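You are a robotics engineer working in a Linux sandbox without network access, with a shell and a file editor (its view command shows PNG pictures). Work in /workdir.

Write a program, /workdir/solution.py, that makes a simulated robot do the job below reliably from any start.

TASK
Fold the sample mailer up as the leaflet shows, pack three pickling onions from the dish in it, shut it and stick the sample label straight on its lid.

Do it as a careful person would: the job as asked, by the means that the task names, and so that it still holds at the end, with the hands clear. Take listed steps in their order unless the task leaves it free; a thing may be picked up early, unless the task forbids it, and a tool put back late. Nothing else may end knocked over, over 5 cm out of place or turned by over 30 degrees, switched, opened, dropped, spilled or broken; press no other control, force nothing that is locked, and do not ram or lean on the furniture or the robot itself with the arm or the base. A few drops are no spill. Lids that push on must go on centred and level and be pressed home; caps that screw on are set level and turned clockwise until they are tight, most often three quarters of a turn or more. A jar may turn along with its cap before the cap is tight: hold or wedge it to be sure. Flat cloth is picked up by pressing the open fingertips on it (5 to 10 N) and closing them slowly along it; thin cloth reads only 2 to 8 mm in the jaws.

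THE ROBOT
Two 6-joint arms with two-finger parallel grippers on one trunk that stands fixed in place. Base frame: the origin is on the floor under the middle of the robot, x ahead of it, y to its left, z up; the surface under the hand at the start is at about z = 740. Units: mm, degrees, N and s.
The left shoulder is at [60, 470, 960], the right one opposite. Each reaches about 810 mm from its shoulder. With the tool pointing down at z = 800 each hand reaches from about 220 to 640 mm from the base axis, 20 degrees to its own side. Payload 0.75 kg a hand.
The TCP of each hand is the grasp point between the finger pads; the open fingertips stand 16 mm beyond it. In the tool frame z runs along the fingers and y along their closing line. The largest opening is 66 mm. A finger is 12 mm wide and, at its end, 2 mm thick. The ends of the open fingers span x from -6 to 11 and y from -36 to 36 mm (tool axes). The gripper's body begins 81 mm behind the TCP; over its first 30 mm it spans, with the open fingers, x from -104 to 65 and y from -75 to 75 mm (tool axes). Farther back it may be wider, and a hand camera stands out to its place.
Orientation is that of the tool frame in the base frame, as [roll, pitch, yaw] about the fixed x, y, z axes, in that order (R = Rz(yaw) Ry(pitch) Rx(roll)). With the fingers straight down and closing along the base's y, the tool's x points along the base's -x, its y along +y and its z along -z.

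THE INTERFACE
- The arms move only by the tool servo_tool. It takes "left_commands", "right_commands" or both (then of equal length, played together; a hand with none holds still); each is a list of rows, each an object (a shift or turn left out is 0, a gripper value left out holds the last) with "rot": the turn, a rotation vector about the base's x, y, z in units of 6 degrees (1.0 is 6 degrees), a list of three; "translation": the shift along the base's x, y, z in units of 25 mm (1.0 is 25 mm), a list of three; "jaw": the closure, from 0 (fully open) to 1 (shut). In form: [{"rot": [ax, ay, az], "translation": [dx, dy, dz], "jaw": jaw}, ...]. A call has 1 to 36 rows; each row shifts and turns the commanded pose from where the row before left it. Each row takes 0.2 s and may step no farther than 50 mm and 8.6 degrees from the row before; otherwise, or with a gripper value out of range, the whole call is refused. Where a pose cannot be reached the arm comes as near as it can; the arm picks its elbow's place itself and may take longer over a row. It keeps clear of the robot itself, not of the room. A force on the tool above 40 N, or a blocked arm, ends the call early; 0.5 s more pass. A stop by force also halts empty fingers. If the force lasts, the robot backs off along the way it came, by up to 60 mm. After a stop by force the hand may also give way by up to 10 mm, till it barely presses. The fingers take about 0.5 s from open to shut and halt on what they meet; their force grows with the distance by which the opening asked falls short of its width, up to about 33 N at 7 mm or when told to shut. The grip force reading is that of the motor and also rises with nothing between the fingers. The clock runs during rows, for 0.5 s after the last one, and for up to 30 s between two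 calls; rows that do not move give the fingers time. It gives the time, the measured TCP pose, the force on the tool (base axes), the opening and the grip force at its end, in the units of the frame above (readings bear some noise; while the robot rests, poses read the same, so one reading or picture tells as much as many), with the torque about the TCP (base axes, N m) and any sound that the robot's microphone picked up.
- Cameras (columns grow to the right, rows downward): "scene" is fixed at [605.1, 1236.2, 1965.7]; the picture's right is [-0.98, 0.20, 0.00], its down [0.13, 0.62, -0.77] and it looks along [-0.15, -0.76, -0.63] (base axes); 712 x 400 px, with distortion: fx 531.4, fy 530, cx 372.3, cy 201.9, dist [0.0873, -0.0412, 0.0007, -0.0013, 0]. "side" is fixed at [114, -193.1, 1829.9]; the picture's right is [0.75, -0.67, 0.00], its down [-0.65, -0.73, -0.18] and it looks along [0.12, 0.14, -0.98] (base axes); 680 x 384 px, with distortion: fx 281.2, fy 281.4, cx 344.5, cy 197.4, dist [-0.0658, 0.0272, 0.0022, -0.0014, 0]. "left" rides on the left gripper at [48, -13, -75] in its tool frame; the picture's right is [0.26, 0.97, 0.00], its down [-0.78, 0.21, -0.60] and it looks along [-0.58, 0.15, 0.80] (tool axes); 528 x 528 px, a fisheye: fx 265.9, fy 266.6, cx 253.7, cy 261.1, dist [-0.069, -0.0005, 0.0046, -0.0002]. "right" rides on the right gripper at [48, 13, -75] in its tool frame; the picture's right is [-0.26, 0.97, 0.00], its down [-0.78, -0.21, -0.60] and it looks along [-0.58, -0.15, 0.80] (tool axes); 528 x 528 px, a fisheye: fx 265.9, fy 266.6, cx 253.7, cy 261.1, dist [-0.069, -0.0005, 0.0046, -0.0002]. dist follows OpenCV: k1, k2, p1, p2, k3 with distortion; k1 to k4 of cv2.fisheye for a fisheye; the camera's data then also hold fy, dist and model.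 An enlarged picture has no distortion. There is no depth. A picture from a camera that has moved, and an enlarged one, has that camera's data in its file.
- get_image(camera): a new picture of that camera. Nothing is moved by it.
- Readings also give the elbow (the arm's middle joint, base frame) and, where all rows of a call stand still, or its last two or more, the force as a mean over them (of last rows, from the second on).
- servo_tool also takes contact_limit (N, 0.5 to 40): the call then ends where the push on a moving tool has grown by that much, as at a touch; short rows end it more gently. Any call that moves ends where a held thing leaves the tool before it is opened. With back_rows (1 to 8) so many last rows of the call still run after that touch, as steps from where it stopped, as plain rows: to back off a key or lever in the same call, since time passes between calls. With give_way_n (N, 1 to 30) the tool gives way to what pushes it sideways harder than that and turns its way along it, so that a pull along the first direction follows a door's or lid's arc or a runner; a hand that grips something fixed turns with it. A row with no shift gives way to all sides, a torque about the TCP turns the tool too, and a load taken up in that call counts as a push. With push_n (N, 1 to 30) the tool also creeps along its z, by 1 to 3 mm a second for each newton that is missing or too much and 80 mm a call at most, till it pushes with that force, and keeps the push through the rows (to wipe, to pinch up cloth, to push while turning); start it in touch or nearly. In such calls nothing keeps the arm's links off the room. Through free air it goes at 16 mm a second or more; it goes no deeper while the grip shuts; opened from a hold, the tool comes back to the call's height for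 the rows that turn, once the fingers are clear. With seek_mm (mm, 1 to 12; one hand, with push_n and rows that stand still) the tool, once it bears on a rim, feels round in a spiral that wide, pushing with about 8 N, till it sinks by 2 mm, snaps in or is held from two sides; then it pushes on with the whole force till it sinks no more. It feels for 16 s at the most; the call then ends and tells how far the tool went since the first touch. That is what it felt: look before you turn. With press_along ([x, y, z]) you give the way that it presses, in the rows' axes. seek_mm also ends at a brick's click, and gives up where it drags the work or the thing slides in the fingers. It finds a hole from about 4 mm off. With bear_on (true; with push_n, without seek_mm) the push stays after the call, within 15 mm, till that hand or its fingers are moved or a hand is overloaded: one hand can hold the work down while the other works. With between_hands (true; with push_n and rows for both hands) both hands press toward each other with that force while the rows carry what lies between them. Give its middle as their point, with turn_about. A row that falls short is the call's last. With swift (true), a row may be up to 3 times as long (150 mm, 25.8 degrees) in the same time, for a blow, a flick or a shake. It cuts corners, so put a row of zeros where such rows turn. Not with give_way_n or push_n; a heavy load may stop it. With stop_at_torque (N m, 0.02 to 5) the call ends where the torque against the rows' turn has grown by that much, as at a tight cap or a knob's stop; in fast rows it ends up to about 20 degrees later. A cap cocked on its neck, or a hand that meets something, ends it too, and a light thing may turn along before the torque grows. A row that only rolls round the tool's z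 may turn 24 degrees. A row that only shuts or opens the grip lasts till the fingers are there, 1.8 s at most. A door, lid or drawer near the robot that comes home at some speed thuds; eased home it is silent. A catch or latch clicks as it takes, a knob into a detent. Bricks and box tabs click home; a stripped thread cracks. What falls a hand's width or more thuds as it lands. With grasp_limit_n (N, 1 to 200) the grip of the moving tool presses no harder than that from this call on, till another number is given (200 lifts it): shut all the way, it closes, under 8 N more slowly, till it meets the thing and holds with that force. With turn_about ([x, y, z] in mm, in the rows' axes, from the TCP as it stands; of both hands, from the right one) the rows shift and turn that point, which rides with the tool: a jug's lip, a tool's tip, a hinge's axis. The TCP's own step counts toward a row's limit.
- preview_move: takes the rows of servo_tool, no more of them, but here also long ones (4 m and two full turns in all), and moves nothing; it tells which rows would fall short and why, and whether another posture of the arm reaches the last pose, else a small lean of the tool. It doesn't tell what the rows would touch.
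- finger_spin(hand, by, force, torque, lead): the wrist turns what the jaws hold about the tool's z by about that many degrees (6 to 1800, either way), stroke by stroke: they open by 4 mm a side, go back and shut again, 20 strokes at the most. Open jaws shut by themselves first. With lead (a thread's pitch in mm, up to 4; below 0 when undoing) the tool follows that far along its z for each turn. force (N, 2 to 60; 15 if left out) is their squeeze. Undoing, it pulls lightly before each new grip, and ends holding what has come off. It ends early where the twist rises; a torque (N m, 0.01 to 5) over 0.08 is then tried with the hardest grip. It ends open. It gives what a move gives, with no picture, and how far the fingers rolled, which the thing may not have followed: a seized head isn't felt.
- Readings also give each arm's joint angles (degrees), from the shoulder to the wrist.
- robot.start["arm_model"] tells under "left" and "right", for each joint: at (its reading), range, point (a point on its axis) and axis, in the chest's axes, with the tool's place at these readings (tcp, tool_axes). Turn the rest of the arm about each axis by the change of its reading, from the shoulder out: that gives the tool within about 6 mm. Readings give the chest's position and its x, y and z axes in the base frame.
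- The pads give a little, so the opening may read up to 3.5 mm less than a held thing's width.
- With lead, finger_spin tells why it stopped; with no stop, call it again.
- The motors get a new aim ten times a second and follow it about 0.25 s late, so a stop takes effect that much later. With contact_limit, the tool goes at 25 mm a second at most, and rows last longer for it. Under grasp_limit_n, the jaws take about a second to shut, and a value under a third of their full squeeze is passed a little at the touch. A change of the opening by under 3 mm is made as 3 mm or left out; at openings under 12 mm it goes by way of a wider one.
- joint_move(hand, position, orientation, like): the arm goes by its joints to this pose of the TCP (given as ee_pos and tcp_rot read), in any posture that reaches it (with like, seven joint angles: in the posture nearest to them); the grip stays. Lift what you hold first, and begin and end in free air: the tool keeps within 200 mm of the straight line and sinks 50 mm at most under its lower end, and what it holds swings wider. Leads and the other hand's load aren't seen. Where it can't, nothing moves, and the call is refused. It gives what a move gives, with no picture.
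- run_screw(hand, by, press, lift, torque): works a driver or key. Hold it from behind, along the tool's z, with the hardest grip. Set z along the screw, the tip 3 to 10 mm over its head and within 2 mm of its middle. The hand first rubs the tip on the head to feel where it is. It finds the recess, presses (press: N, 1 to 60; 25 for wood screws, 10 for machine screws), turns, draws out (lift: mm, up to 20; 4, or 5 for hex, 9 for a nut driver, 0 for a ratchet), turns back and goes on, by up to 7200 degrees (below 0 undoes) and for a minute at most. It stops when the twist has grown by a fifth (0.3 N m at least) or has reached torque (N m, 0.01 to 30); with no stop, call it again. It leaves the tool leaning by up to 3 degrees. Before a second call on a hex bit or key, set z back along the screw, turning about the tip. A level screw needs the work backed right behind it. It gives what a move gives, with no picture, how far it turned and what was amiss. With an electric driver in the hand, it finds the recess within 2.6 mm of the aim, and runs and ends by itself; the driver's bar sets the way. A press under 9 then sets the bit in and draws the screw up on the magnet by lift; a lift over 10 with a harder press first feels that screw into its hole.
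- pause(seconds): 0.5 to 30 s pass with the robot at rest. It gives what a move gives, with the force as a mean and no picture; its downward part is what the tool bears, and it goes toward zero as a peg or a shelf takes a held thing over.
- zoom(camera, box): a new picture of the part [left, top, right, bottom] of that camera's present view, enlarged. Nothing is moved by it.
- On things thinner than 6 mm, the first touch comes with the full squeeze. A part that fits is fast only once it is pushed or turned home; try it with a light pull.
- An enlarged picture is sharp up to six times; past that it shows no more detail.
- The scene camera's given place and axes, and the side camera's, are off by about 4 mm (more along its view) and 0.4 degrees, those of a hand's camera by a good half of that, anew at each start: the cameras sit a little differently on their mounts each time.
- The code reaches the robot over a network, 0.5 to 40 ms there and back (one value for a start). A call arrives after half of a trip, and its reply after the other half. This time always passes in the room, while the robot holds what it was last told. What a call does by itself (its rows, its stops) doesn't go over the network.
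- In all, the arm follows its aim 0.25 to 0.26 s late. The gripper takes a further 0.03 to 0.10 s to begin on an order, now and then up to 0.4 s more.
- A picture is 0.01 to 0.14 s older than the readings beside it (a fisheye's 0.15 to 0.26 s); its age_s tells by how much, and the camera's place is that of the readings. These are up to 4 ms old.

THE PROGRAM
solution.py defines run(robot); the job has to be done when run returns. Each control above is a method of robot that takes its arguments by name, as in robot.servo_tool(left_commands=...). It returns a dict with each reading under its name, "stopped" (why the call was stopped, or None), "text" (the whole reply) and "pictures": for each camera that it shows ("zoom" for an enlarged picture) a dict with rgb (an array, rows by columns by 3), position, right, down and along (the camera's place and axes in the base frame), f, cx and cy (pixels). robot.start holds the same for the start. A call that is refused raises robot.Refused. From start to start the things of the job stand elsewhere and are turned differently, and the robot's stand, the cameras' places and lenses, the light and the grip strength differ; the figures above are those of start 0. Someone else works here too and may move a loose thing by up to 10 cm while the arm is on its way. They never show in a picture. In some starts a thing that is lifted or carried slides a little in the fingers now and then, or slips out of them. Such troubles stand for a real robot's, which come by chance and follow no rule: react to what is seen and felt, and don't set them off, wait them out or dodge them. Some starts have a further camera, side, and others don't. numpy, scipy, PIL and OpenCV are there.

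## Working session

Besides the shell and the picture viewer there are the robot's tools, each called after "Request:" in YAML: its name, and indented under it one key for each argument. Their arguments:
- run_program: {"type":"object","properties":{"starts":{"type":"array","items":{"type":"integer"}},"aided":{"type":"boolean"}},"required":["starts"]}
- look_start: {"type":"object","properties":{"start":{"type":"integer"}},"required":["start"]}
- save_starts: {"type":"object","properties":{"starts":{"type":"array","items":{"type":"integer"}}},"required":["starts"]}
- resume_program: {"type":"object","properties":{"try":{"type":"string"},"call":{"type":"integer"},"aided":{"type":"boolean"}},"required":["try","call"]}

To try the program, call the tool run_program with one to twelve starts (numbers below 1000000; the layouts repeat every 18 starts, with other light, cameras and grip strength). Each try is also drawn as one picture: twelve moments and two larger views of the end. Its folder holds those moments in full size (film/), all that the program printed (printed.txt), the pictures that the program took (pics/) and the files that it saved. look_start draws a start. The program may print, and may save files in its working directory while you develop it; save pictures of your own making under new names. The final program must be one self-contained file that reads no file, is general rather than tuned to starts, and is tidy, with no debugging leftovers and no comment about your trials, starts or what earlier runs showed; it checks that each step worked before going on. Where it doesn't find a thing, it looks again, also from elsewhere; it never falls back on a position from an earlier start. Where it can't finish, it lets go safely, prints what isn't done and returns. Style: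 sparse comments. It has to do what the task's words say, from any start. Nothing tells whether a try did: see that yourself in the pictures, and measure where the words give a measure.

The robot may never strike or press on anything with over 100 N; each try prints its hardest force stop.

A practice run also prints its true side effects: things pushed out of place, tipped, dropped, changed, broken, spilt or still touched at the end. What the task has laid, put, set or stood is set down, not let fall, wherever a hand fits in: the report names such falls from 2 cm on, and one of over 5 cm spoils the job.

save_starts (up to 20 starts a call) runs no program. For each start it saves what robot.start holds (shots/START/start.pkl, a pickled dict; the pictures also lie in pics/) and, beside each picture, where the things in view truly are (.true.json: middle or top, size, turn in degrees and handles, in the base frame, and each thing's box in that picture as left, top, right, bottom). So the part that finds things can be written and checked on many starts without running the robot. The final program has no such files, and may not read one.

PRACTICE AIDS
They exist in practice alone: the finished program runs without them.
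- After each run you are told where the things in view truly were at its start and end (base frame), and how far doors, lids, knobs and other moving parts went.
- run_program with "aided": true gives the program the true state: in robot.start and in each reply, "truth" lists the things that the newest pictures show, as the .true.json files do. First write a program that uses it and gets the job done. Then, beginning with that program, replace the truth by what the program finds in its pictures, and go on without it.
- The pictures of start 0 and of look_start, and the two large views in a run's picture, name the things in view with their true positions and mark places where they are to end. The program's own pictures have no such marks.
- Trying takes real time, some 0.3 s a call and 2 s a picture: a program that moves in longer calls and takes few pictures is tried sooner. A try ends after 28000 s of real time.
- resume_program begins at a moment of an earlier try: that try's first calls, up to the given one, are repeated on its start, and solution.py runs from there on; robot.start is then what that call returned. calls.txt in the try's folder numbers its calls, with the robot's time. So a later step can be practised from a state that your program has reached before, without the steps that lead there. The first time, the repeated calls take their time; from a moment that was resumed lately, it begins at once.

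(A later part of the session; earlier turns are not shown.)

View /workdir/v/a.png

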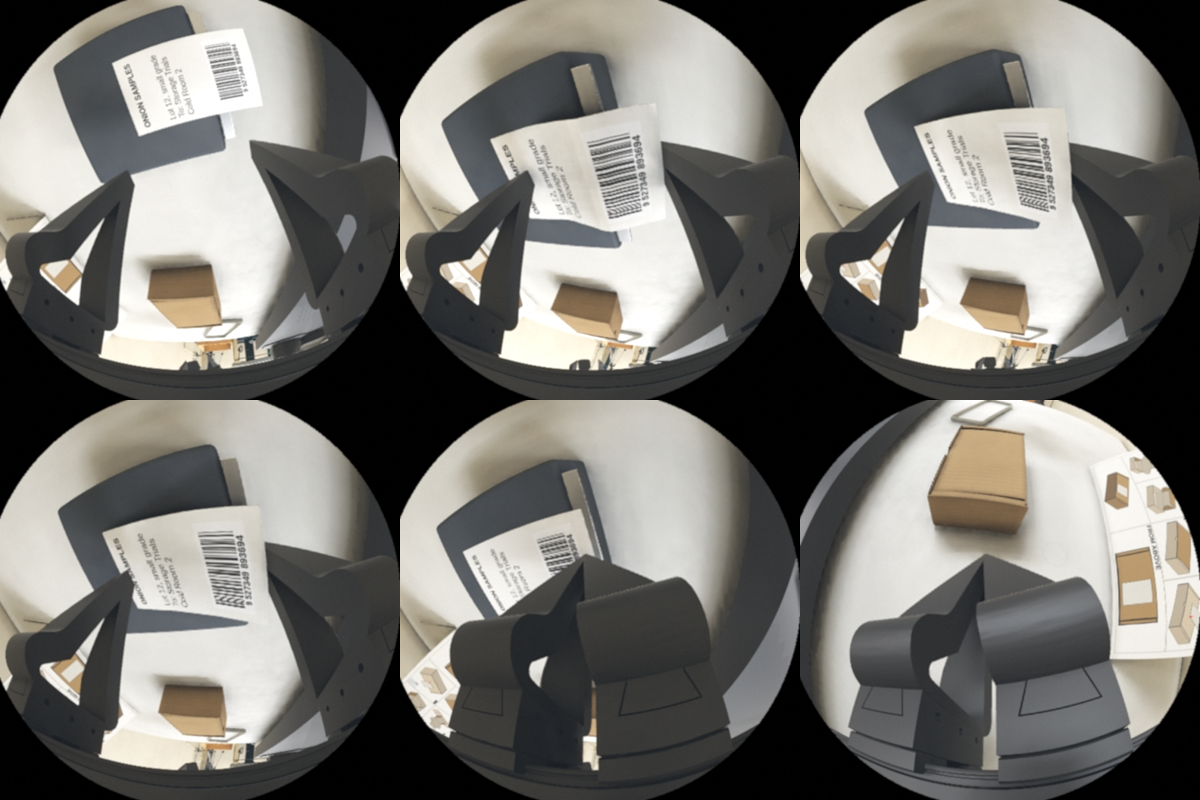

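```bash
cd /workdir && cat mk.sh && wc -l src/*.py && cat src/f_rig.py
```

```text
#!/bin/bash
cd /workdir; cat src/*.py "$@" > solution.py; cat src/*.py > lib.py; python3 -c "import ast;ast.parse(open('solution.py').read())"
    80 src/a_head.py
    64 src/b_cam.py
    91 src/c_model.py
   253 src/d_fit.py
    81 src/d_things.py
   223 src/e_arm.py
   128 src/f_rig.py
   324 src/g_job.py
   345 src/h_fold.py
   239 src/i_pack.py
   104 src/j_label.py
   214 src/k_run.py
  2146 total

class Rig:
    """Both arms and the cameras; poses given to it are true ones in the base frame."""

    def __init__(self, robot):
        self.robot = robot
        self.left, self.right = Hand("left", robot.start), Hand("right", robot.start)
        self.hands = (self.left, self.right)
        self.fixed = {n: View(p) for n, p in robot.start["pictures"].items() if n not in ("left", "right")}
        self.sources = {"left": self.left, "right": self.right, **{name: FixedCamera() for name in self.fixed}}
        self.reply, self.clicks = robot.start, 0

    def take(self, reply):
        self.reply = reply
        heard(reply)
        self.clicks += str(reply.get("heard")).count("click")
        for hand in self.hands:
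            hand.update(reply)
        return reply

    def wait(self, seconds=0.5):
        self.take(self.robot.pause(seconds=seconds))

    def shot(self, camera, box=None):
        if box is None:
            picture = seen(self.robot.get_image(camera=camera))["pictures"][camera]
        else:
            picture = seen(self.robot.zoom(camera=camera, box=[int(b) for b in box]))["pictures"]["zoom"]
        source = self.sources[camera]
        return Shot(picture, source, (0.8, 0.2) if source in self.hands else (0.3, 0.02))

    def close_ups(self, points, margin):
        """What each room camera shows of these points and that many mm around them."""
        shots = []
        for name, view in self.fixed.items():
            uv, size = view.project(points), view.rgb.shape[1::-1]
            pad = margin * view.f[0] / np.linalg.norm(points.mean(0) - view.T[:3, 3])
            low, high = np.clip([uv.min(0) - pad, uv.max(0) + pad], 0, size)
            if min(high - low) > 20:
                shots.append(self.shot(name, [*low, *high]))
        return shots

    def reaches(self, hand, T):
        """Whether the arm can go to a pose nearby without meeting the robot's body."""
        d = difference(T, hand.T)
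        row = {"translation": (d[:3] / 25).tolist(), "rot": (d[3:] / 6).tolist()}
        return "fall short" not in self.robot.preview_move(**{hand.name + "_commands": [row]})["text"]

    def plan(self, paths, speed, spin):
        """Joint angles, jaw values and pushes, row by row, for paths played in step."""
        rows = {hand: [] for hand in paths}
        q = {h: h.goal + h.errors[:6] for h in paths}
        here = {h: (h.aimed, h.jaw, h.push) for h in paths}
        for k in range(max(len(path) for path in paths.values())):
            goal = {}
            for hand, path in paths.items():
                step = path[min(k, len(path) - 1)]
                step = step if isinstance(step, tuple) else (step,)
                goal[hand] = [old if new is None else new for new, old in zip(step + (None, None), here[hand])]
            count = 1
            for hand in paths:
                d = difference(goal[hand][0], here[hand][0])
                count = max(count, np.linalg.norm(d[:3]) / speed, np.linalg.norm(d[3:]) / spin,
                            np.linalg.norm(goal[hand][2] - here[hand][2]) / 4)
            count = int(np.ceil(count - 1e-3))
            for hand in paths:
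                (A, _, a), (B, jaw, b) = here[hand], goal[hand]
                for t in np.arange(1, count + 1) / count:
                    target = shifted(between(A, B, t), -hand.local)
                    q[hand], miss = hand.solve(target, q[hand], hand.errors[:6])
                    if miss > 1.5:
                        raise OutOfReach(f"the {hand.name} hand can't reach {np.round(target[:3, 3])} ({np.round(q[hand])})")
                    rows[hand].append((q[hand] - hand.errors[:6], jaw, a + (b - a) * t))
            here = goal
        return rows

    def play(self, rows, **options):
        while count := min(36, len(next(iter(rows.values())))):
            commands = {hand.name + "_commands": [hand.step(*row) for row in path[:count]] for hand, path in rows.items()}
            stopped = self.take(self.robot.servo_tool(**commands, **options))["stopped"]
            if short := [hand for hand in rows if f"{hand.name} hand out of reach" in self.reply["text"]]:
                for hand in rows:
                    hand.restart()
                raise OutOfReach(f"the {short[0].name} hand fell short")
            if stopped:
                log("STOP", stopped[:70])
                rows = {h: rows.get(h) or [(h.goal, h.jaw, h.push)] * len(next(iter(rows.values()))) for h in self.hands}
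                for hand in self.hands:
                    hand.restart()
                row = re.search(r"row (\d+).*held thing", stopped)
                if not row:
                    return stopped
                count = int(row[1]) - 1 if int(row[1]) > 1 else 0
            rows = {hand: path[count:] for hand, path in rows.items()}
        return None

    def move(self, paths, speed=30, spin=7, **options):
        """paths: hand -> poses, or (pose, jaw, push) with None for no change. Tells why it was stopped, if it was."""
        holders = {h: h.push for h in self.hands if h not in paths and h.push.any()}
        stopped = self.play(self.plan(paths, speed, spin), **options)
        if stopped and holders:
            self.play(self.plan({h: [(h.aimed, None, 0.7 * push)] for h, push in holders.items()}, speed, spin))
        return stopped

    def swing(self, hand, postures, jaw):
        """Takes a hand through these joint angles, so that the wrist rolls the way it can."""
        rows = [(q, jaw, np.zeros(3)) for a, b in zip([hand.goal] + postures, postures)
                for q in np.linspace(a, b, hand.rows_between(a, b) + 1)[1:]]
        if stopped := self.play({hand: rows}):
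            raise Failed(f"a hand met something on its way: {stopped}")

    def fly(self, paths, speed=30, spin=7, within=None):
        """A move through free air; with a tolerance, the hands are then trimmed to it."""
        rows = self.plan(paths, speed, spin)
        stopped = self.play({hand: path + path[-1:] for hand, path in rows.items()})
        for attempt in range(5):
            if stopped:
                raise Failed(f"a hand met something on its way: {stopped}")
            for hand in rows:
                hand.learn_lag(0.2 if attempt == 0 else 1.0)
            rows = {h: [(h.goal, h.jaw, h.push)] * 2 for h in rows
                    if within and attempt < 4 and np.linalg.norm(difference(h.aimed, h.T)[:3]) > within}
            if not rows:
                return
            for hand in rows:
                off = hand.goal - hand.q
                hand.lean = np.where(np.abs(off) > 0.12, np.sign(off), hand.lean)
            stopped = self.play(rows)
```

```bash
cd /workdir && cat src/g_job.py
```

```text
BOUNDS = np.vstack([box_points((110, -560, 805), (175, 560, 850)), box_points((620, -200, 740), (640, 200, 950))])

# For each stage: the mailer's x, the y within the arms' reach, and the room (from v, to v, width) to its left and right.
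ROOM = {
    "back": (295, (-65, 55), [(-65, 65, 242)], [(-65, 65, 250), (100, 300, 305)]),
    "front": (380, (-65, 50), [(-65, 65, 242)], [(-160, -40, 297), (-50, 150, 280)]),
    "earsL": (380, (-70, 50), [(-150, 100, 250)], [(-65, 65, 245)]),
    "earsR": (380, (-65, 50), [(-65, 65, 242)], [(-120, 100, 292)]),
    "sideL": (380, (-70, 35), [(-65, 65, 260)], [(-65, 65, 245)]),
    "sideR": (385, (0, 90), [(-65, 65, 160)], [(-65, 65, 330)]),
    "box": (372, (-42, -26), [], []),
    "shut": (380, (-44, -24), [], []),
}


def lean(degrees, heading=0.0):
    """The way from the fingertips to the wrist: tilted from upright toward u, turned by heading toward v."""
    return vec(sin(degrees) * cos(heading), sin(degrees) * sin(heading), cos(degrees))


def facing(degrees, heading, roll):
    """The camera's side of a leaning hand: toward the robot at no heading and roll, upward at a roll of 90."""
    level = vec(sin(heading), -cos(heading), 0)
    return level * cos(roll) + np.cross(level, lean(degrees, heading)) * sin(roll)


class Bench:
    """Moves given in the mailer's frame. side is 1 for the right hand and -1 for the left, which mirrors u."""

    def __init__(self, rig, mailer):
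        self.rig, self.mailer, self.around, self.slack, self.fast = rig, mailer, {}, 1.0, set()

    def hand(self, side):
        return self.rig.right if side > 0 else self.rig.left

    def along(self, side, v):
        return self.mailer.T[:3, :3] @ (vec(side, 1, 1) * v)

    def tool(self, side, at, back, camera=-Y, finger=None, gap=66.0):
        """Tool pose with the shut fingertips at a point, or the tip of the finger that lies toward `finger`."""
        R = aim(-self.along(side, back), self.along(side, camera))
        tip = vec(2, 0, 16)
        if finger is not None:
            tip[1] = np.sign(R[:, 1] @ self.along(side, finger)) * (gap / 2 + 0.5)
        return pose(R, apply(self.mailer.T, vec(side, 1, 1) * at) - R @ tip)

    def above(self, T, height):
        return shifted(T, (0, 0, max(0.0, TABLE + height - T[2, 3])))

    def rise(self, hands, height):
        paths = {h: [(self.above(h.aimed, height), None, np.zeros(3))] for h in hands if h.aimed[2, 3] < TABLE + height - 2}
        if paths:
            self.rig.fly(paths)

    def things(self, hand):
        """Points on all that a hand has to keep clear of."""
        frames, other = self.mailer.frames(), self.hand(hand.side)
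        card = [apply(F, np.vstack([P, EDGE_AT[EDGE_PANEL == k][::2]])) for k, (F, P) in enumerate(zip(frames, PANEL_GRID))]
        gripper = [apply(other.T, box_points(*box)) for box in hull(other.jaw)]
        return np.vstack(card + gripper + [BOUNDS] + list(self.around.values()))

    def cross(self, hand, T, jaw):
        self.rig.swing(hand, hand.route(hand.posture(T), jaw, self.things(hand)), jaw)

    def park(self, *sides, height=100):
        """Takes hands to their own sides of the mailer, from where their cameras see it."""
        self.rise([self.hand(side) for side in sides], height)
        for side in sides:
            mirror = vec(1, -side, 1)
            at = vec(np.clip(self.mailer.place[0] + 20, 385, 420), np.clip(220 - side * self.mailer.place[1], 140, 300), TABLE + 154)
            self.cross(self.hand(side), pose(aim(-lean(50, 90) * mirror, facing(50, 90, 115) * mirror), at * mirror), self.hand(side).jaw)

    def travel(self, goals, height=60, within=1.5):
        """Each hand rises, crosses over at that height or more, and comes down to its (pose, jaw)."""
        self.rise(goals, height)
        for hand, (T, jaw) in goals.items():
            self.cross(hand, self.above(T, height), jaw)
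        self.rig.fly({h: [T] for h, (T, _) in goals.items()}, within=within)

    def go(self, side, T, jaw, height=60):
        self.travel({self.hand(side): (T, jaw)}, height)

    def work(self, paths, **options):
        """A move against the card that must not jam."""
        if stopped := self.rig.move(paths, **options):
            raise Failed(f"a hand jammed on the card: {stopped}")

    def expect(self, **angles):
        self.mailer.angles.update(angles)

    def fasten(self, *names):
        """These creases are now held square, and need not be looked for any more."""
        self.expect(**dict.fromkeys(names, 89.5))
        self.fast.update(names)

    def angle(self, *names):
        return min(self.mailer.angles[name] for name in names)

    def views(self):
        rig, frames = self.rig, self.mailer.frames()
        points = np.vstack([apply(F, P[::4]) for F, P in zip(frames, PANEL_GRID) if len(P)])
        return rig.close_ups(points, 70) + [rig.shot(hand.name) for hand in rig.hands]

    def look(self, **ranges):
        """Finds the mailer anew, with the named creases anywhere in their ranges. Tells how far it has moved."""
        before, shots = self.mailer, self.views()
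        ranges = {name: ends for name, ends in ranges.items() if name not in self.fast}
        free = {name: 3.0 for name, angle in before.angles.items() if abs(angle) > 0.5 and name not in self.fast}
        free.update({name: 8.0 for name in ranges})

        def fitted(guess):
            for shot in shots:
                shot.place()
            return fit(guess, shots, (8, 8, 4), free, (16, 9, 5, 3, 3))

        def best(*guesses):
            return max([(agreement(m, shots), k, m) for k, m in enumerate(fitted(guess) for guess in guesses)])[2]

        def bent(found):
            for name, (low, high) in ranges.items():
                guesses = [Mailer(*found.place, {**found.angles, name: a}) for a in np.arange(low, high + 1, 7.0)]
                guess = max(guesses + [found], key=lambda m: agreement(m, shots, 4) + 8 * (m is found))
                if abs(guess.angles[name] - found.angles[name]) > 7:
                    found = fitted(guess)
            return found

        found = fitted(before)
        elsewhere = search(before, shots, 120, np.arange(-30, 31, 10))
        if np.abs((elsewhere.place - found.place) * (1, 1, 3)).max() > 14:
            found = best(elsewhere, before)
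        found = bent(found)
        if found.support < 120 or np.abs((found.place - before.place) * (1, 1, 2)).max() > 40:
            log("TROUBLE weak look", found.support, found.place - before.place)
            found = bent(best(found, *(search(before, shots, 160, np.arange(a - 25, a + 26, 10)) for a in range(-120, 181, 60))))
        if found.support < 90:
            log("TROUBLE lost", found.support)
            raise Lost("the mailer is not to be seen")
        found.place[2] = (found.place[2] + 270) % 360 - 270
        self.mailer = found
        looked(self, shots, ranges)
        return np.abs((found.place - before.place) * (1, 1, 2)).max()

    def confirm(self):
        """A last look before a hand takes hold of the loose mailer."""
        if self.look() > 12:
            raise Moved("the mailer has been moved")

    def touch(self, goals, force, gap=6):
        """Lowers each hand from over its pose till it presses on what lies there. Tells how much higher that is."""
        rig = self.rig
        rig.move({h: [shifted(T, (0, 0, gap))] * 2 for h, T in goals.items()}, speed=6)
        heights = {h: [h.T[2, 3] - T[2, 3]] for h, T in goals.items()}
        for h in goals:
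            h.command = shifted(h.command, (0, 0, np.clip(heights[h][0] - gap, -6, 3)))
        moving = list(goals)
        for height in [*np.arange(gap - 4.5, 2, -4), *np.arange(1.5, -14, -2)]:
            rig.move({h: [shifted(goals[h], (0, 0, height))] for h in moving}, speed=4)
            for h in moving:
                heights[h].append(h.T[2, 3] - goals[h][2, 3])
            moving = [h for h in moving if heights[h][-1] < height + 2.6 or heights[h][-2] > heights[h][-1] + 0.7]
            if not moving:
                break
        else:
            for h in moving:
                h.local[2] = 0
            raise Failed("a hand felt no surface under it")
        for h, T in goals.items():
            log("   touch", h.name, np.array(heights[h]), "xy", (h.T - T)[:2, 3], h.force)
        sunk = self.press({h: shifted(T, (0, 0, heights[h][-1])) for h, T in goals.items()}, force)
        return [heights[h][-1] - sunk[h] for h in goals]

    def press(self, goals, force):
        """Pushes down with that force, short of the robot's force stop, following what gives. Tells how far it gave."""
        sunk, pressing, push = dict.fromkeys(goals, 0.0), list(goals), min(force, 10)
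        for _ in range(8):
            self.rig.move({h: [(shifted(goals[h], -sunk[h] * Z), None, -push * Z)] for h in pressing})
            gave = {h: goals[h][2, 3] - sunk[h] - h.T[2, 3] for h in pressing}
            log("   touch press", push, [(h.force, round(gave[h], 1)) for h in pressing])
            pressing = [h for h in pressing if (push < force or gave[h] > 1.5) and np.linalg.norm(h.force) < 24]
            if not pressing:
                break
            for h in pressing:
                sunk[h] += max(gave[h] - 0.8, 0)
            push = min(force, push + 4)
        return sunk

    def land(self, goals, force, gap=6):
        """A touch at a known level, which also corrects the hands' height, unless they have met something else."""
        for hand, height in zip(goals, self.touch(goals, force, gap)):
            if abs(hand.local[2] - height) < 7:
                hand.local[2] -= height

    def hold(self, side, at, back, camera=-Y, height=60, force=18, gap=6):
        """Presses the card on the table with one hand's shut fingertips."""
        hand, T = self.hand(side), self.tool(side, vec(*at, CARD + 1), back, camera)
        self.go(side, shifted(T, (0, 0, gap + 16)), 1, height)
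        if gap < 10:
            self.confirm()
        self.land({hand: T}, force, gap)

    def lift_off(self, *sides):
        hands = [self.hand(side) for side in sides]
        self.rig.move({h: [(shifted(h.aimed, (0, 0, 15)), None, np.zeros(3))] for h in hands}, speed=8)

    def drag(self, place, point):
        """Slides the card to a place under both hands' fingertips."""
        def tools():
            R = self.mailer.T[:3, :3].T
            return {self.hand(s): self.tool(s, vec(*point), R @ lean(22, -90 * s) * (s, 1, 1), R @ -X * (s, 1, 1)) for s in (1, -1)}

        self.travel({h: (shifted(T, (0, 0, 22)), 1) for h, T in tools().items()})
        self.confirm()
        self.land(tools(), 9)
        first, paths = self.mailer.place, {h: [] for h in self.rig.hands}
        last = tools()
        for t in np.linspace(0.2, 1, 5):
            self.mailer.place = first + (place - first) * t * 1.2
            for h, T in tools().items():
                paths[h].append((T, None, -9 * Z + 3 * unit(T[:3, 3] - last[h][:3, 3] + 1e-6)))
            last = tools()
        self.mailer.place = place
        self.rig.move(paths, speed=16, spin=5)
        self.lift_off(1, -1)

    def lane(self, stage):
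        """The place for a stage between the dish and the feeder, and how far off it the mailer may be."""
        x, reach, left, right = ROOM[stage]

        def free(name, side, bands):
            P = self.around[name]
            return min([(side * P[(P[:, 0] > x + a) & (P[:, 0] < x + b), 1]).min(initial=900) - width for a, b, width in bands], default=900)

        low, high = np.clip([-free("feeder", -1, right), free("dish", 1, left)], *reach)
        y = (low + high) / 2 if low < high else 0.75 * low + 0.25 * high
        return vec(x, y, -90), vec(8, max(5, (high - low) / 2), 4)

    def bring(self, stage, slack=1):
        """Slides the mailer to where there is room for a stage."""
        for tried in range(6):
            place, within = self.lane(stage)
            log("bring", stage, place, within)
            if np.all(np.abs(self.mailer.place - place) <= within * (slack * self.slack + 0.2 * tried)):
                return
            if self.angle("lid") > 80:
                self.drag(place, (60, 0, 68))
            elif self.clicked:
                side = 1 if 1 in self.clicked and self.mailer.place[1] < -45 else -1
                self.carry(side, place)
                self.let_go(side)
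            else:
                self.drag(place, (112, 88, 4) if self.angle("back") < 10 else (136, -5, 4))
            self.park(1, -1, height=70)
            self.look()
        raise Failed("the mailer won't slide to where it can be worked on")

    def scoop(self, side, hinge, out, length, angle, force, camera=-Y, height=60):
        """Bends a flat flap up: one fingertip bears on its edge and carries it by friction. Tells if it held."""
        rig, hand, out = self.rig, self.hand(side), vec(*out, 0)
        back = out * sin(8) + Z * cos(8)

        def at(r, a, rise=0.0):
            return self.tool(side, vec(*hinge, 0.3 + rise) + r * (out * cos(a) + Z * sin(a)), back, camera, out)

        def push(a):
            return self.along(side, -0.85 * force * (out * cos(a) + Z * sin(a)))

        self.go(side, at(length + 5, 0, 22), 0, height)
        self.land({hand: at(length + 5, 0)}, 4)
        rig.move({hand: [(at(length, 0), None, push(0) - 4 * Z)]}, speed=3)
        where(self,hand,'edge',at(length,0))
        rig.move({hand: [(hand.aimed, 1, push(0) - down * Z) for down in np.repeat((3, 2, 1, 0), 3)]}, grasp_limit_n=force)
        where(self,hand,'seat',at(length,0))
        rig.move({hand: [(at(length, a), None, push(a)) for a in (6, 12, 18, 24, 30)]}, speed=3)
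        lifted = hand.width
        rig.wait(1.2)
        held = hand.width > max(30, lifted - 7)
        where(self,hand,'top %d %s'%(lifted,held),at(length,30))
        angle = angle if held else 30
        if angle > 30:
            rig.move({hand: [(at(length, a), None, 0.55 * push(a)) for a in np.linspace(30, angle, 5)]}, speed=3, grasp_limit_n=0.55 * force)
            where(self,hand,'top')
        rig.move({hand: [(at(length + 6, angle), 0, np.zeros(3)), at(length + 16, angle)]}, speed=4, grasp_limit_n=200)
        return held


def calibrate(rig):
    """Finds the flat blank and, by viewing it from many sides, the errors of the arms and the cameras."""
    def stand(at, z=-Z, x=-X):
        rig.fly({h: [pose(aim(vec(1, h.side, 1) * z, vec(1, h.side, 1) * x), vec(1, h.side, 1) * at)] for h in rig.hands})
        return [rig.shot(h.name) for h in rig.hands]

    def overview():
        return rig.close_ups(np.mgrid[150:601:450, -300:301:600, TABLE:TABLE + 1].reshape(3, -1).T, 0)

    wide = stand((330, 350, 960)) + [rig.shot(name) for name in rig.fixed]
    for shot in wide:
        shot.source.white = shot.table_colour()
    after = overview()
    for _ in range(3):
        shots = list(before := after)
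        for at, z, x in (((330, 130, 900), (0, 0, -1), (-1, 0, 0)), ((330, 130, 860), (0, -0.2, -1), (0, 1, 0)),
                         ((330, 130, 840), (0, -0.6, -1), (1, 0.8, 0)), ((330, 130, 860), (0, -0.2, -1), (0, 1, 0)),
                         ((300, 130, 860), (-0.3, -0.5, -1), (-1, 0, 0)), ((300, 130, 860), (0.4, 0, -1), (-1, -1, 0))):
            shots += stand(at, z, x)
        stand((330, 350, 960))
        after = overview()
        changed = sum(np.sum((a.card > 0.8) & (b.clear > 0.8)) for a, b in zip(before, after)) / sum(a.card.sum() for a in before)
        log("changed %.4f" % changed)
        if changed < 0.01:
            break
    mailer = search(Mailer(300, 0, -90), shots, 180, np.arange(-180, 180, 10))
    spreads = {source: source.spread for source in rig.sources.values()}
    for reaches in ((40, 30, 20, 10, 5, 3), (6, 3, 3)):
        for source, spread in spreads.items():
            source.spread = spread
        for shot in shots:
            shot.place()
        mailer = fit(mailer, shots, (15, 15, 6), reaches=reaches, learn=True)
    log('calib', mailer.place, mailer.support, mailer.cost, FRESH.get('at'), rig.left.errors, rig.right.errors)
    if mailer.support < 300:
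        raise Failed("the flat mailer is not to be seen")
    return mailer
```

```bash
cd /workdir && cat src/h_fold.py
```

```text
def suffix(side):
    return "R" if side > 0 else "L"


def arc(a, r):
    """A point at that angle and distance from a side wall's foot."""
    return 98.3 + r * cos(a), 1.5 + r * sin(a)


class Folder(Bench):
    """The folds of the leaflet. Creases spring back by nearly half, so each is bent well past square."""

    def __init__(self, rig, mailer):
        super().__init__(rig, mailer)
        self.pressed, self.rolled, self.clicked = {}, set(), set()

    def steady(self, side):
        """Holds the mailer by its base, between the raised walls."""
        self.hold(side, (39, -5), lean(23, -15), vec(0.5, 1, 0), height=90)

    def pin_base(self, gap=6):
        """Holds the base near the back wall, where the front wall won't reach."""
        self.hold(-1, (-28, 30), lean(28), vec(0.1, 1, 0), height=90, gap=gap)

    def pin_strip(self):
        """Holds the mailer by its flat left strip, clear of the walls that fold over the base."""
        self.hold(-1, (189, 8), lean(25, 17), facing(25, 17, 90), height=100)

    def wall_pose(self, end, a, r, u, roll, heading=0.0, tilt=58.0, force=0.0, gap=66.0, side=1):
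        """A hand's lower finger outside the back (end 1) or front wall, at an angle and a distance from its foot."""
        flip, out, inward = vec(1, end, 1), vec(0, cos(a), sin(a)), vec(0, -sin(a), cos(a))
        T = self.tool(side, flip * (vec(u, 56.5, 1.5) + r * out - 2 * inward), flip * lean(tilt, heading),
                      vec(0, -cos(roll), -end * sin(roll)), flip * vec(0, sin(roll), -cos(roll)), gap)
        return T, 1 - gap / 66, self.along(side, force * flip * inward)

    def bear(self, name, at, radius, rest):
        """Presses a wall down till the finger has truly come to its angle: further, if the wall came to rest short before."""
        hand = self.hand(1)
        angle = self.pressed[name] + (88 - rest) / 0.7 if name in self.pressed else 154
        for a in range(150, 180, 3):
            stopped = self.rig.move({hand: [at(a)]}, speed=4)
            self.pressed[name] = a + np.degrees((hand.T - hand.aimed)[:3, 3] @ unit(at(a)[2]) / radius)
            log("   touch bear", a, self.pressed[name], np.linalg.norm(hand.force))
            if stopped or self.pressed[name] > angle - 1 or np.linalg.norm(hand.force) > 30:
                break
        log("bear", a, self.pressed[name], np.linalg.norm(hand.force))

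    def lift_back(self):
        """Bends the lid's right wing off the table, slips a finger under it, and raises lid and back wall."""
        rig, hand, at = self.rig, self.hand(1), partial(self.wall_pose, 1)
        self.travel({hand: (self.tool(1, vec(150, 60, 70), lean(10)), 0)})
        if self.angle("wingR") < 4.5:
            self.hold(-1, (30, 180), lean(35), force=14)
            for v in (187, 184, 190):
                self.scoop(1, (87.3, v), (1, 0), 55.2, 30, 4.5)
                self.look(wingR=(0, 20))
                if self.angle("wingR") > 4.5:
                    break
            self.lift_off(-1)
        self.hold(-1, (51, -12), lean(46, -15), facing(46, -15, 12))
        self.go(1, at(3, 130, 160, 0)[0], 0)
        rig.move({hand: [at(1.5, 130, 150, 0), at(1.5, 130, 130, 0), at(4, 130, 110, 0)]}, speed=6)
        rig.move({hand: [at(12, 128, 95, 10), at(25, 125, 82, 25), at(45, 120, 75, 45, 5), at(70, 115, 70, 70, 10),
                         at(98, 110, 70, 90, 12), at(110, 102, 70, 94, 14, 57, 1)]}, speed=6, spin=4)
        rep(self, 'first', 'back', 'lid', 'wingL', 'wingR')
        self.expect(back=48)
        rig.move({hand: [at(70, 115, 70, 70, 10), at(40, 120, 70, 50, 5)]}, speed=8)
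        rig.fly({hand: [at(38, 115, 175, 50, 5)]}, speed=15)
        self.look(back=(0, 70))
        if self.angle("back") < 30:
            raise Failed("the finger missed the lid")
        self.lift_off(-1)

    def behind_back(self, u, side=1):
        a = self.mailer.angles["back"] - 14
        return self.wall_pose(1, a, 108, u, a + 10, 8, side=side)

    def straddle_back(self, side):
        """Brings a hand's fingers to either side of the lid."""
        self.go(side, self.behind_back(180, side)[0], 0, 100)
        self.rig.fly({self.hand(side): [self.behind_back(70, side)]}, speed=15)

    def crease_back(self, hard):
        """Turns the back wall over toward the base, and presses it if it is to stand upright."""
        rig, hand, at, rest = self.rig, self.hand(1), partial(self.wall_pose, 1), self.angle("back")
        self.straddle_back(1)
        over = [at(95, 96, 70, 90, 12), at(120, 84, 72, 100, 25, 52, 1), at(140 if hard else 130, 73, 76, 106, 33, 47, 2)]
        self.expect(back=130)
        rig.move({hand: over}, speed=6, spin=4)
        if hard:
            self.bear("back", lambda a: at(a, 68, 76, 106, 35, 46, 5), 68, rest)
        rep(self, 'over', 'wingR', 'backearR', 'lid', 'back')
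        self.expect(**{"back": 85, "backearL": -20, "backearR": -20} if hard else {"back": 60})
        rig.move({hand: [(T, 0, np.zeros(3)) for T, _, _ in over[::-1]] + [self.behind_back(u) for u in (70, 180)]}, speed=10)

    def rock(self):
        """Tips the mailer back by its lid, which lifts all of its front off the table. Tells the way back."""
        rig, hand = self.rig, self.hand(-1)

        def at(a):
            return self.tool(-1, vec(55, 50.5 + 130 * cos(a), 1.5 + 130 * sin(a)), lean(40, -50), facing(40, -50, -90))

        first = self.mailer.angles["back"]
        self.go(-1, at(first + 9), 1, 120)
        self.confirm()
        a = first - 16
        for _ in range(5):
            rig.move({hand: [at(a)]}, speed=5)
            self.expect(back=a - 4)
            self.look(back=(a - 14, first), tilt=(0, 28))
            if 12.5 < self.mailer.angles["tilt"] < 21:
                return [at(a + 12), at(first + 12)]
            a = max(a + self.mailer.angles["tilt"] - 17, 25)
        raise Failed("the mailer won't tip back")

    def lift_front(self):
        """Slips a finger under the tipped front wall, presses the base back down and raises the wall."""
        rig, hand, at = self.rig, self.hand(1), partial(self.wall_pose, -1)
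        release = self.rock()
        self.go(1, at(18, 56, 156, 3, 0, 62)[0], 0)
        rig.move({hand: [at(20, 48, 110, 8, 0, 66), at(22, 45, 78, 14, 0, 66)]}, speed=10)
        rep(self, 'under', 'front', 'back')
        rig.move({self.hand(-1): release}, speed=8)
        rep(self, 'released', 'front', 'back')
        self.expect(back=self.mailer.angles["back"] + self.mailer.angles["tilt"], tilt=0)
        self.pin_base(20)
        rep(self, 'pressed', 'front', 'back', 'frontearR')
        self.look(front=(0, 40), frontearR=(0, 40), back=(45, 80))
        rig.move({hand: [at(30, 46, 76, 28, 0, 65), at(45, 48, 74, 45, 5, 62)]}, speed=5, spin=4)

    def straddle_front(self):
        at, a = partial(self.wall_pose, -1), min(self.mailer.angles["front"] - 18, 62)
        self.go(1, at(a, 85, 72, a + 14, 5)[0], 0, 110)
        self.rig.fly({self.hand(1): [at(a, 50, 72, a + 14, 5)]}, speed=12)

    def crease_front(self):
        """Turns the front wall, which the right hand straddles, over onto the base and presses it."""
        rig, hand, at, rest = self.rig, self.hand(1), partial(self.wall_pose, -1), self.angle("front")
        over = [at(70, 50, 72, 72, 10), at(95, 50, 72, 88, 12), at(120, 51, 72, 84, 16, 54, 1, 50), at(140, 52, 72, 78, 18, 49, 3, 40)]
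        self.expect(front=145)
        rig.move({hand: over}, speed=5, spin=4)
        self.bear("front", lambda a: at(a, 53, 72, 76, 18, 48, 5, 40), 53, rest)
        rep(self, 'over', 'front', 'back', 'frontearR')
        self.expect(front=83, frontearL=-18, frontearR=-18)
        rig.move({hand: [(T, jaw, np.zeros(3)) for T, jaw, _ in over[:0:-1]] + [at(66, r, 72, 80, 5) for r in (50, 90)]}, speed=10)

    def ear(self, side, end, force):
        """end is 1 at the back wall and -1 at the front wall."""
        rig, hand, wall = self.rig, self.hand(side), "back" if end > 0 else "front"
        name = wall + "ear" + suffix(side)

        def at(a, r, w, force=0.0):
            out, inward = vec(cos(a), -end * sin(a), 0), vec(-sin(a), -end * cos(a), 0)
            tip = vec(95, end * 58.5, w) + r * out - (3 + 6 * abs(cos(a))) * inward
            tilt, heading = np.interp(a, (-50, -20, 30, 60), (55, 50, 50, 46)), np.interp(a, (30, 110), (-10, -17 - 7 * end))
            T = self.tool(side, tip, lean(tilt, heading), facing(tilt, heading, 0))
            return T, 1, self.along(side, force * (inward - 0.3 * Z))

        first = -50 if self.angle(name) < 40 else min(self.angle(name), 80) - 26
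        self.go(side, at(first, 50, 70)[0], 1, height=70)
        rig.fly({hand: [at(first, 44, 41)[0]]})
        self.expect(**{name: 130})
        path = [at(a, r, w, 0.02 * a) for a, r, w in ((0, 42, 37), (30, 42, 31), (55, 40, 19), (80, 38, 13), (105, 38, 11), (130, 38, 11))
                if a > first]
        rig.move({hand: path + [at(153 + 6 * end + force, 38, 11, force)]}, speed=6)
        rig.wait(1)
        rep(self, name, name, 'front', 'back')
        self.expect(**{name: 87, wall: min(self.angle(wall), 77)})
        rig.move({hand: [at(a, r, w) for a, r, w in ((125, 40, 12), (100, 42, 16), (70, 48, 25), (45, 57, 42), (35, 62, 70))]}, speed=10)
        self.look()

    def right_up(self):
        """Folding the ears leaves the walls leaning out; a nudge by the left hand brings them back to where they were creased."""
        rig, hand = self.rig, self.hand(-1)

        def front(a):
            return self.tool(-1, vec(62, -65 - 52 * cos(a), 52 * sin(a)), lean(20, -40)), 1

        aims = {"front": 88, "back": 88.5}
        for _ in range(3):
            short = [name for name, least in (("front", 85), ("back", 86)) if self.angle(name) < least]
            if "front" in short:
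                clear = self.angle("front") - 16
                self.go(-1, *front(clear), 100)
                rig.move({hand: [front(aims["front"])] * 2}, speed=4)
                rep(self, 'nudged %.0f' % aims['front'], 'front', 'back')
                rig.move({hand: [front(clear)]}, speed=8)
            if "back" in short:
                self.straddle_back(-1)
                rig.move({hand: [self.wall_pose(1, aims["back"], 100, 70, 90, 12, side=-1)] * 2}, speed=6, spin=4)
                rep(self, 'nudged %.0f' % aims['back'], 'front', 'back')
                rig.move({hand: [self.behind_back(u, -1) for u in (70, 180)]}, speed=10)
            if short:
                self.expect(**dict.fromkeys(short, 86))
                self.look(front=(70, 95), back=(70, 95))
            for name in short:
                aims[name] += np.clip(87.5 - self.angle(name), 0, 4)

    def roll_pose(self, side, u, w, tilt, gap, pitch=0.0, inward=0.0, down=0.0):
        """The tip of the finger that is nearer the mailer's middle; the jaws lie across a side wall."""
        T = self.tool(side, vec(u, pitch / 3 - 5, w), turn(X, pitch) @ lean(tilt), -Y, -X, gap)
        return T, 1 - gap / 66, self.along(side, -vec(inward, 0, down))

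    def loosen(self, side):
        """Bends a side strip off the table and sweeps it upright once."""
        rig, hand, s = self.rig, self.hand(side), suffix(side)
        for v in (0, -5, 5, 0):
            self.scoop(side, (166.6, v), (1, 0), 67.7, 66, 4.5, height=75)
            self.look(**{"inner" + s: (0, 50), "top" + s: (0, 30)})
            if self.mailer.angles["inner" + s] + self.mailer.angles["top" + s] > 15:
                break
        else:
            raise Failed("a side wall won't come off the table")

        def ramp(u, w, tilt, force=0):
            return self.tool(side, vec(u, 0, w), lean(tilt), -Y, X), 0, self.along(side, -force * X)

        rig.fly({hand: [ramp(238, 55, 12), ramp(232, 14, 16)]})
        rig.move({hand: [ramp(207, 14, 28, 1)] + [ramp(*arc(a, 100), 28, 1) for a in range(15, 91, 15)]}, speed=6)
        rep(self, 'swept', 'outer' + s, 'top' + s, 'inner' + s)
        rig.move({hand: [ramp(*p) for p in ((*arc(70, 106), 25), (170, 95, 20), (200, 140, 15), (235, 140, 15))]}, speed=14)
        self.look(**{"outer" + s: (0, 50), "inner" + s: (10, 60)}, front=(60, 95), back=(60, 95))

    def strip_path(self, side, *points):
        return {self.hand(side): [self.roll_pose(side, *p) for p in points]}

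    def raise_strip(self, side):
        """Stands a loosened strip up against the ears and breaks its top over them."""
        rig, hand, path = self.rig, self.hand(side), partial(self.strip_path, side)
        s = suffix(side) #dev
        N = ('outer' + s, 'top' + s, 'inner' + s, 'front', 'back')
        self.go(side, *self.roll_pose(side, 225, 130, 25, 30)[:2], 110)
        rig.fly(path((215, 62, 38, 30), (195, 52, 38, 30), (*arc(28, 88), 38, 30)), within=1.5)
        rep(self, 'out', *N)
        rig.move(path((*arc(40, 74), 38, 30, 0, 1), (*arc(60, 74), 38, 45, 0, 1), (*arc(80, 74), 33, 58, 0, 2),
                      (97, 75, 30, 58, 0, 3)), speed=4, spin=4)
        rep(self, 'up', *N)
        # Pressing close to the inner crease makes the top crease give instead; too close, and neither gives.
        for inward in np.arange(3) * 3 + (2 if side > 0 else 0):
            for u, w, *rest in ((93, 74, 30, 58, 0, 3, 2), (90, 71, 30, 58, 0, 3, 4), (88, 67, 28, 58, 5, 2, 5),
                                (87, 63, 25, 58, 10, 1, 5), (86, 58, 20, 58, 16, 0, 4)):
                rig.move(path(*[(u - inward, w, *rest)] * 2), speed=3, spin=4)
                rep(self, '   brk %s' % (self.mailer.T[:3, :3].T @ (hand.T - hand.aimed)[:3, 3]), *N)
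                if (hand.T - hand.aimed)[2, 3] > max(7.5, 70.5 - w):
                    break
            else:
                rep(self, 'break', *N)
                return self.work(path((76, 50, 14, 50, 22), (60, 34, 13, 48, 26)), speed=4, spin=4)
            rig.move(path((95 - inward, 79, 30, 58, 0, 2), (91 - inward, 77, 30, 58, 0, 3)), speed=4, spin=4)
        raise Failed("the top of a side wall won't bend")

    def stand_roll(self, side):
        """The outer finger stands a rolled wall up, if it has sprung open."""
        path = partial(self.strip_path, side)
        self.go(side, *self.roll_pose(side, 112, 115, 55, 66)[:2], 100)
        self.rig.fly(path((110, 92, 55, 66)))
        self.rig.move(path((68, 92, 55, 66, 0, 1), (80, 80, 57, 42, 0, 1)), speed=6)

    def press_ridge(self, side):
        """The face of the inner finger presses the top of a rolled wall flat."""
        rig, hand, path = self.rig, self.hand(side), partial(self.strip_path, side)
        s = suffix(side) #dev
        N = ('outer' + s, 'top' + s, 'inner' + s, 'front', 'back')
        self.stand_roll(side)
        rig.move(path((84, 70, 58, 36, 0, 1, 2)), speed=6)
        rep(self, 'up', *N)
        for w, down in ((66, 6), (64, 11), (63, 15)):
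            rig.move(path(*[(83, w, 58, 36, 0, 1, down)] * 2), speed=3)
            if np.linalg.norm(hand.force) > 24:
                break
        rep(self, 'ridge %s' % hand.force, *N)
        rig.move(path((83, 80, 58, 50), (105, 120, 50, 60)), speed=10)

    def tuck_in(self, side):
        """Pinches the inner wall against the outer one and drags it down, so that its tabs drop into their slots."""
        rig, hand, path = self.rig, self.hand(side), partial(self.strip_path, side)
        s = suffix(side) #dev
        N = ('outer' + s, 'top' + s, 'inner' + s, 'front', 'back')
        self.work(path((58, 20, 12, 46, 26)), speed=4, spin=4)
        rep(self, 'wide', *N)
        self.work(path(*[(u, 20, 8, gap, 26) for u, gap in ((64, 38), (64, 38), (73, 29), (73, 29), (80, 21), (80, 21))]))
        rep(self, 'pinch %.0f' % hand.width, *N)
        for grip in (20, 200, 200):
            if 9.6 < hand.width < 32:
                rig.move(path(*[(92, 22, 4, 0, 26)] * 6), grasp_limit_n=grip)
                rep(self, 'pinch %.1f g%.0f' % (hand.width, rig.reply[hand.name + '_grasp_force']), *N)
        if not 6 < hand.width < 32:
            self.rolled.discard(side)
            raise Failed("a side wall has not rolled over")
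        self.rolled.add(side)
        for w in (21, 17, 13, 10):
            if hand.width > 15 or rig.clicks > 1 or np.linalg.norm(hand.force) > 29:
                break
            rig.move(path(*[(92, w, 4, 0, 26, 0, 12)] * 2), speed=3, grasp_limit_n=20)
            rep(self, 'drag %.1f %s %s' % (hand.width, hand.force, self.mailer.T[:3, :3].T @ (hand.T - hand.aimed)[:3, 3]), *N)
        w = hand.T[2, 3] - self.roll_pose(side, 92, 0, 4, 0, 26)[0][2, 3]
        rig.move(path(*[(88, w, 4, 14, 26)] * 3, *[(82, 18, 6, 26, 26)] * 2), grasp_limit_n=200)
        rep(self, 'eased %.0f' % hand.width, *N)

    def roll(self, side):
        """Rolls a loosened strip over the ears till its tabs click home."""
        rig, path, s = self.rig, partial(self.strip_path, side), suffix(side)
        N = ('outer' + s, 'top' + s, 'inner' + s, 'front', 'back')
        rig.clicks = 0
        if side in self.rolled:
            self.stand_roll(side)
            self.work(path((70, 72, 42, 42, 10, 1), (62, 58, 24, 42, 22, 1), (59, 38, 13, 43, 26)), speed=4, spin=4)
        else:
            self.raise_strip(side)
        for _ in range(3):
            if rig.clicks < 2:
                self.tuck_in(side)
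        rig.move(path((78, 30, 8, 36, 26), (78, 60, 12, 40, 26), (86, 115, 15, 40, 26)), speed=12)
        rep(self, 'off', *N)
        self.expect(**{"outer" + s: 50, "top" + s: 55, "inner" + s: 55})
        if rig.clicks:
            self.clicked.add(side)
            self.expect(**{"outer" + s: 90, "top" + s: 90, "inner" + s: 90})
            self.press_ridge(side)

    def handle(self, side, w, gap):
        """A hand at its finished side wall or, once a wing stands over that, at the front wall."""
        if self.angle("wing" + suffix(side)) < 45:
            return self.roll_pose(side, 94 - gap / 2, w, 0, gap, 26)[:2]
        return self.tool(side, vec(45, -56.5 - (w - 30) / 3, w + 18), turn(X, 20) @ Z, X), 1 - gap / 66

    def carry(self, side, place):
        """Pinches a wall and slides the mailer to a place."""
        rig, hand = self.rig, self.hand(side)
        self.go(side, *self.handle(side, 90, 40), 110)
        self.confirm()
        rig.fly({hand: [self.handle(side, 30, 40)]}, within=1.5)
        rig.move({hand: [self.handle(side, 30, 4)] * 5}, grasp_limit_n=15)
        self.slide(side, place)

    def slide(self, side, place):
        self.mailer.place = place
        self.rig.fly({self.hand(side): [self.handle(side, 30, 4)]}, speed=15, within=1.5)

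    def let_go(self, side):
        rig, hand = self.rig, self.hand(side)
        rig.move({hand: [(hand.aimed, None, np.zeros(3))] + [self.handle(side, 30, 40)] * 3}, grasp_limit_n=200)
        rig.fly({hand: [self.handle(side, 95, 40)]})
```

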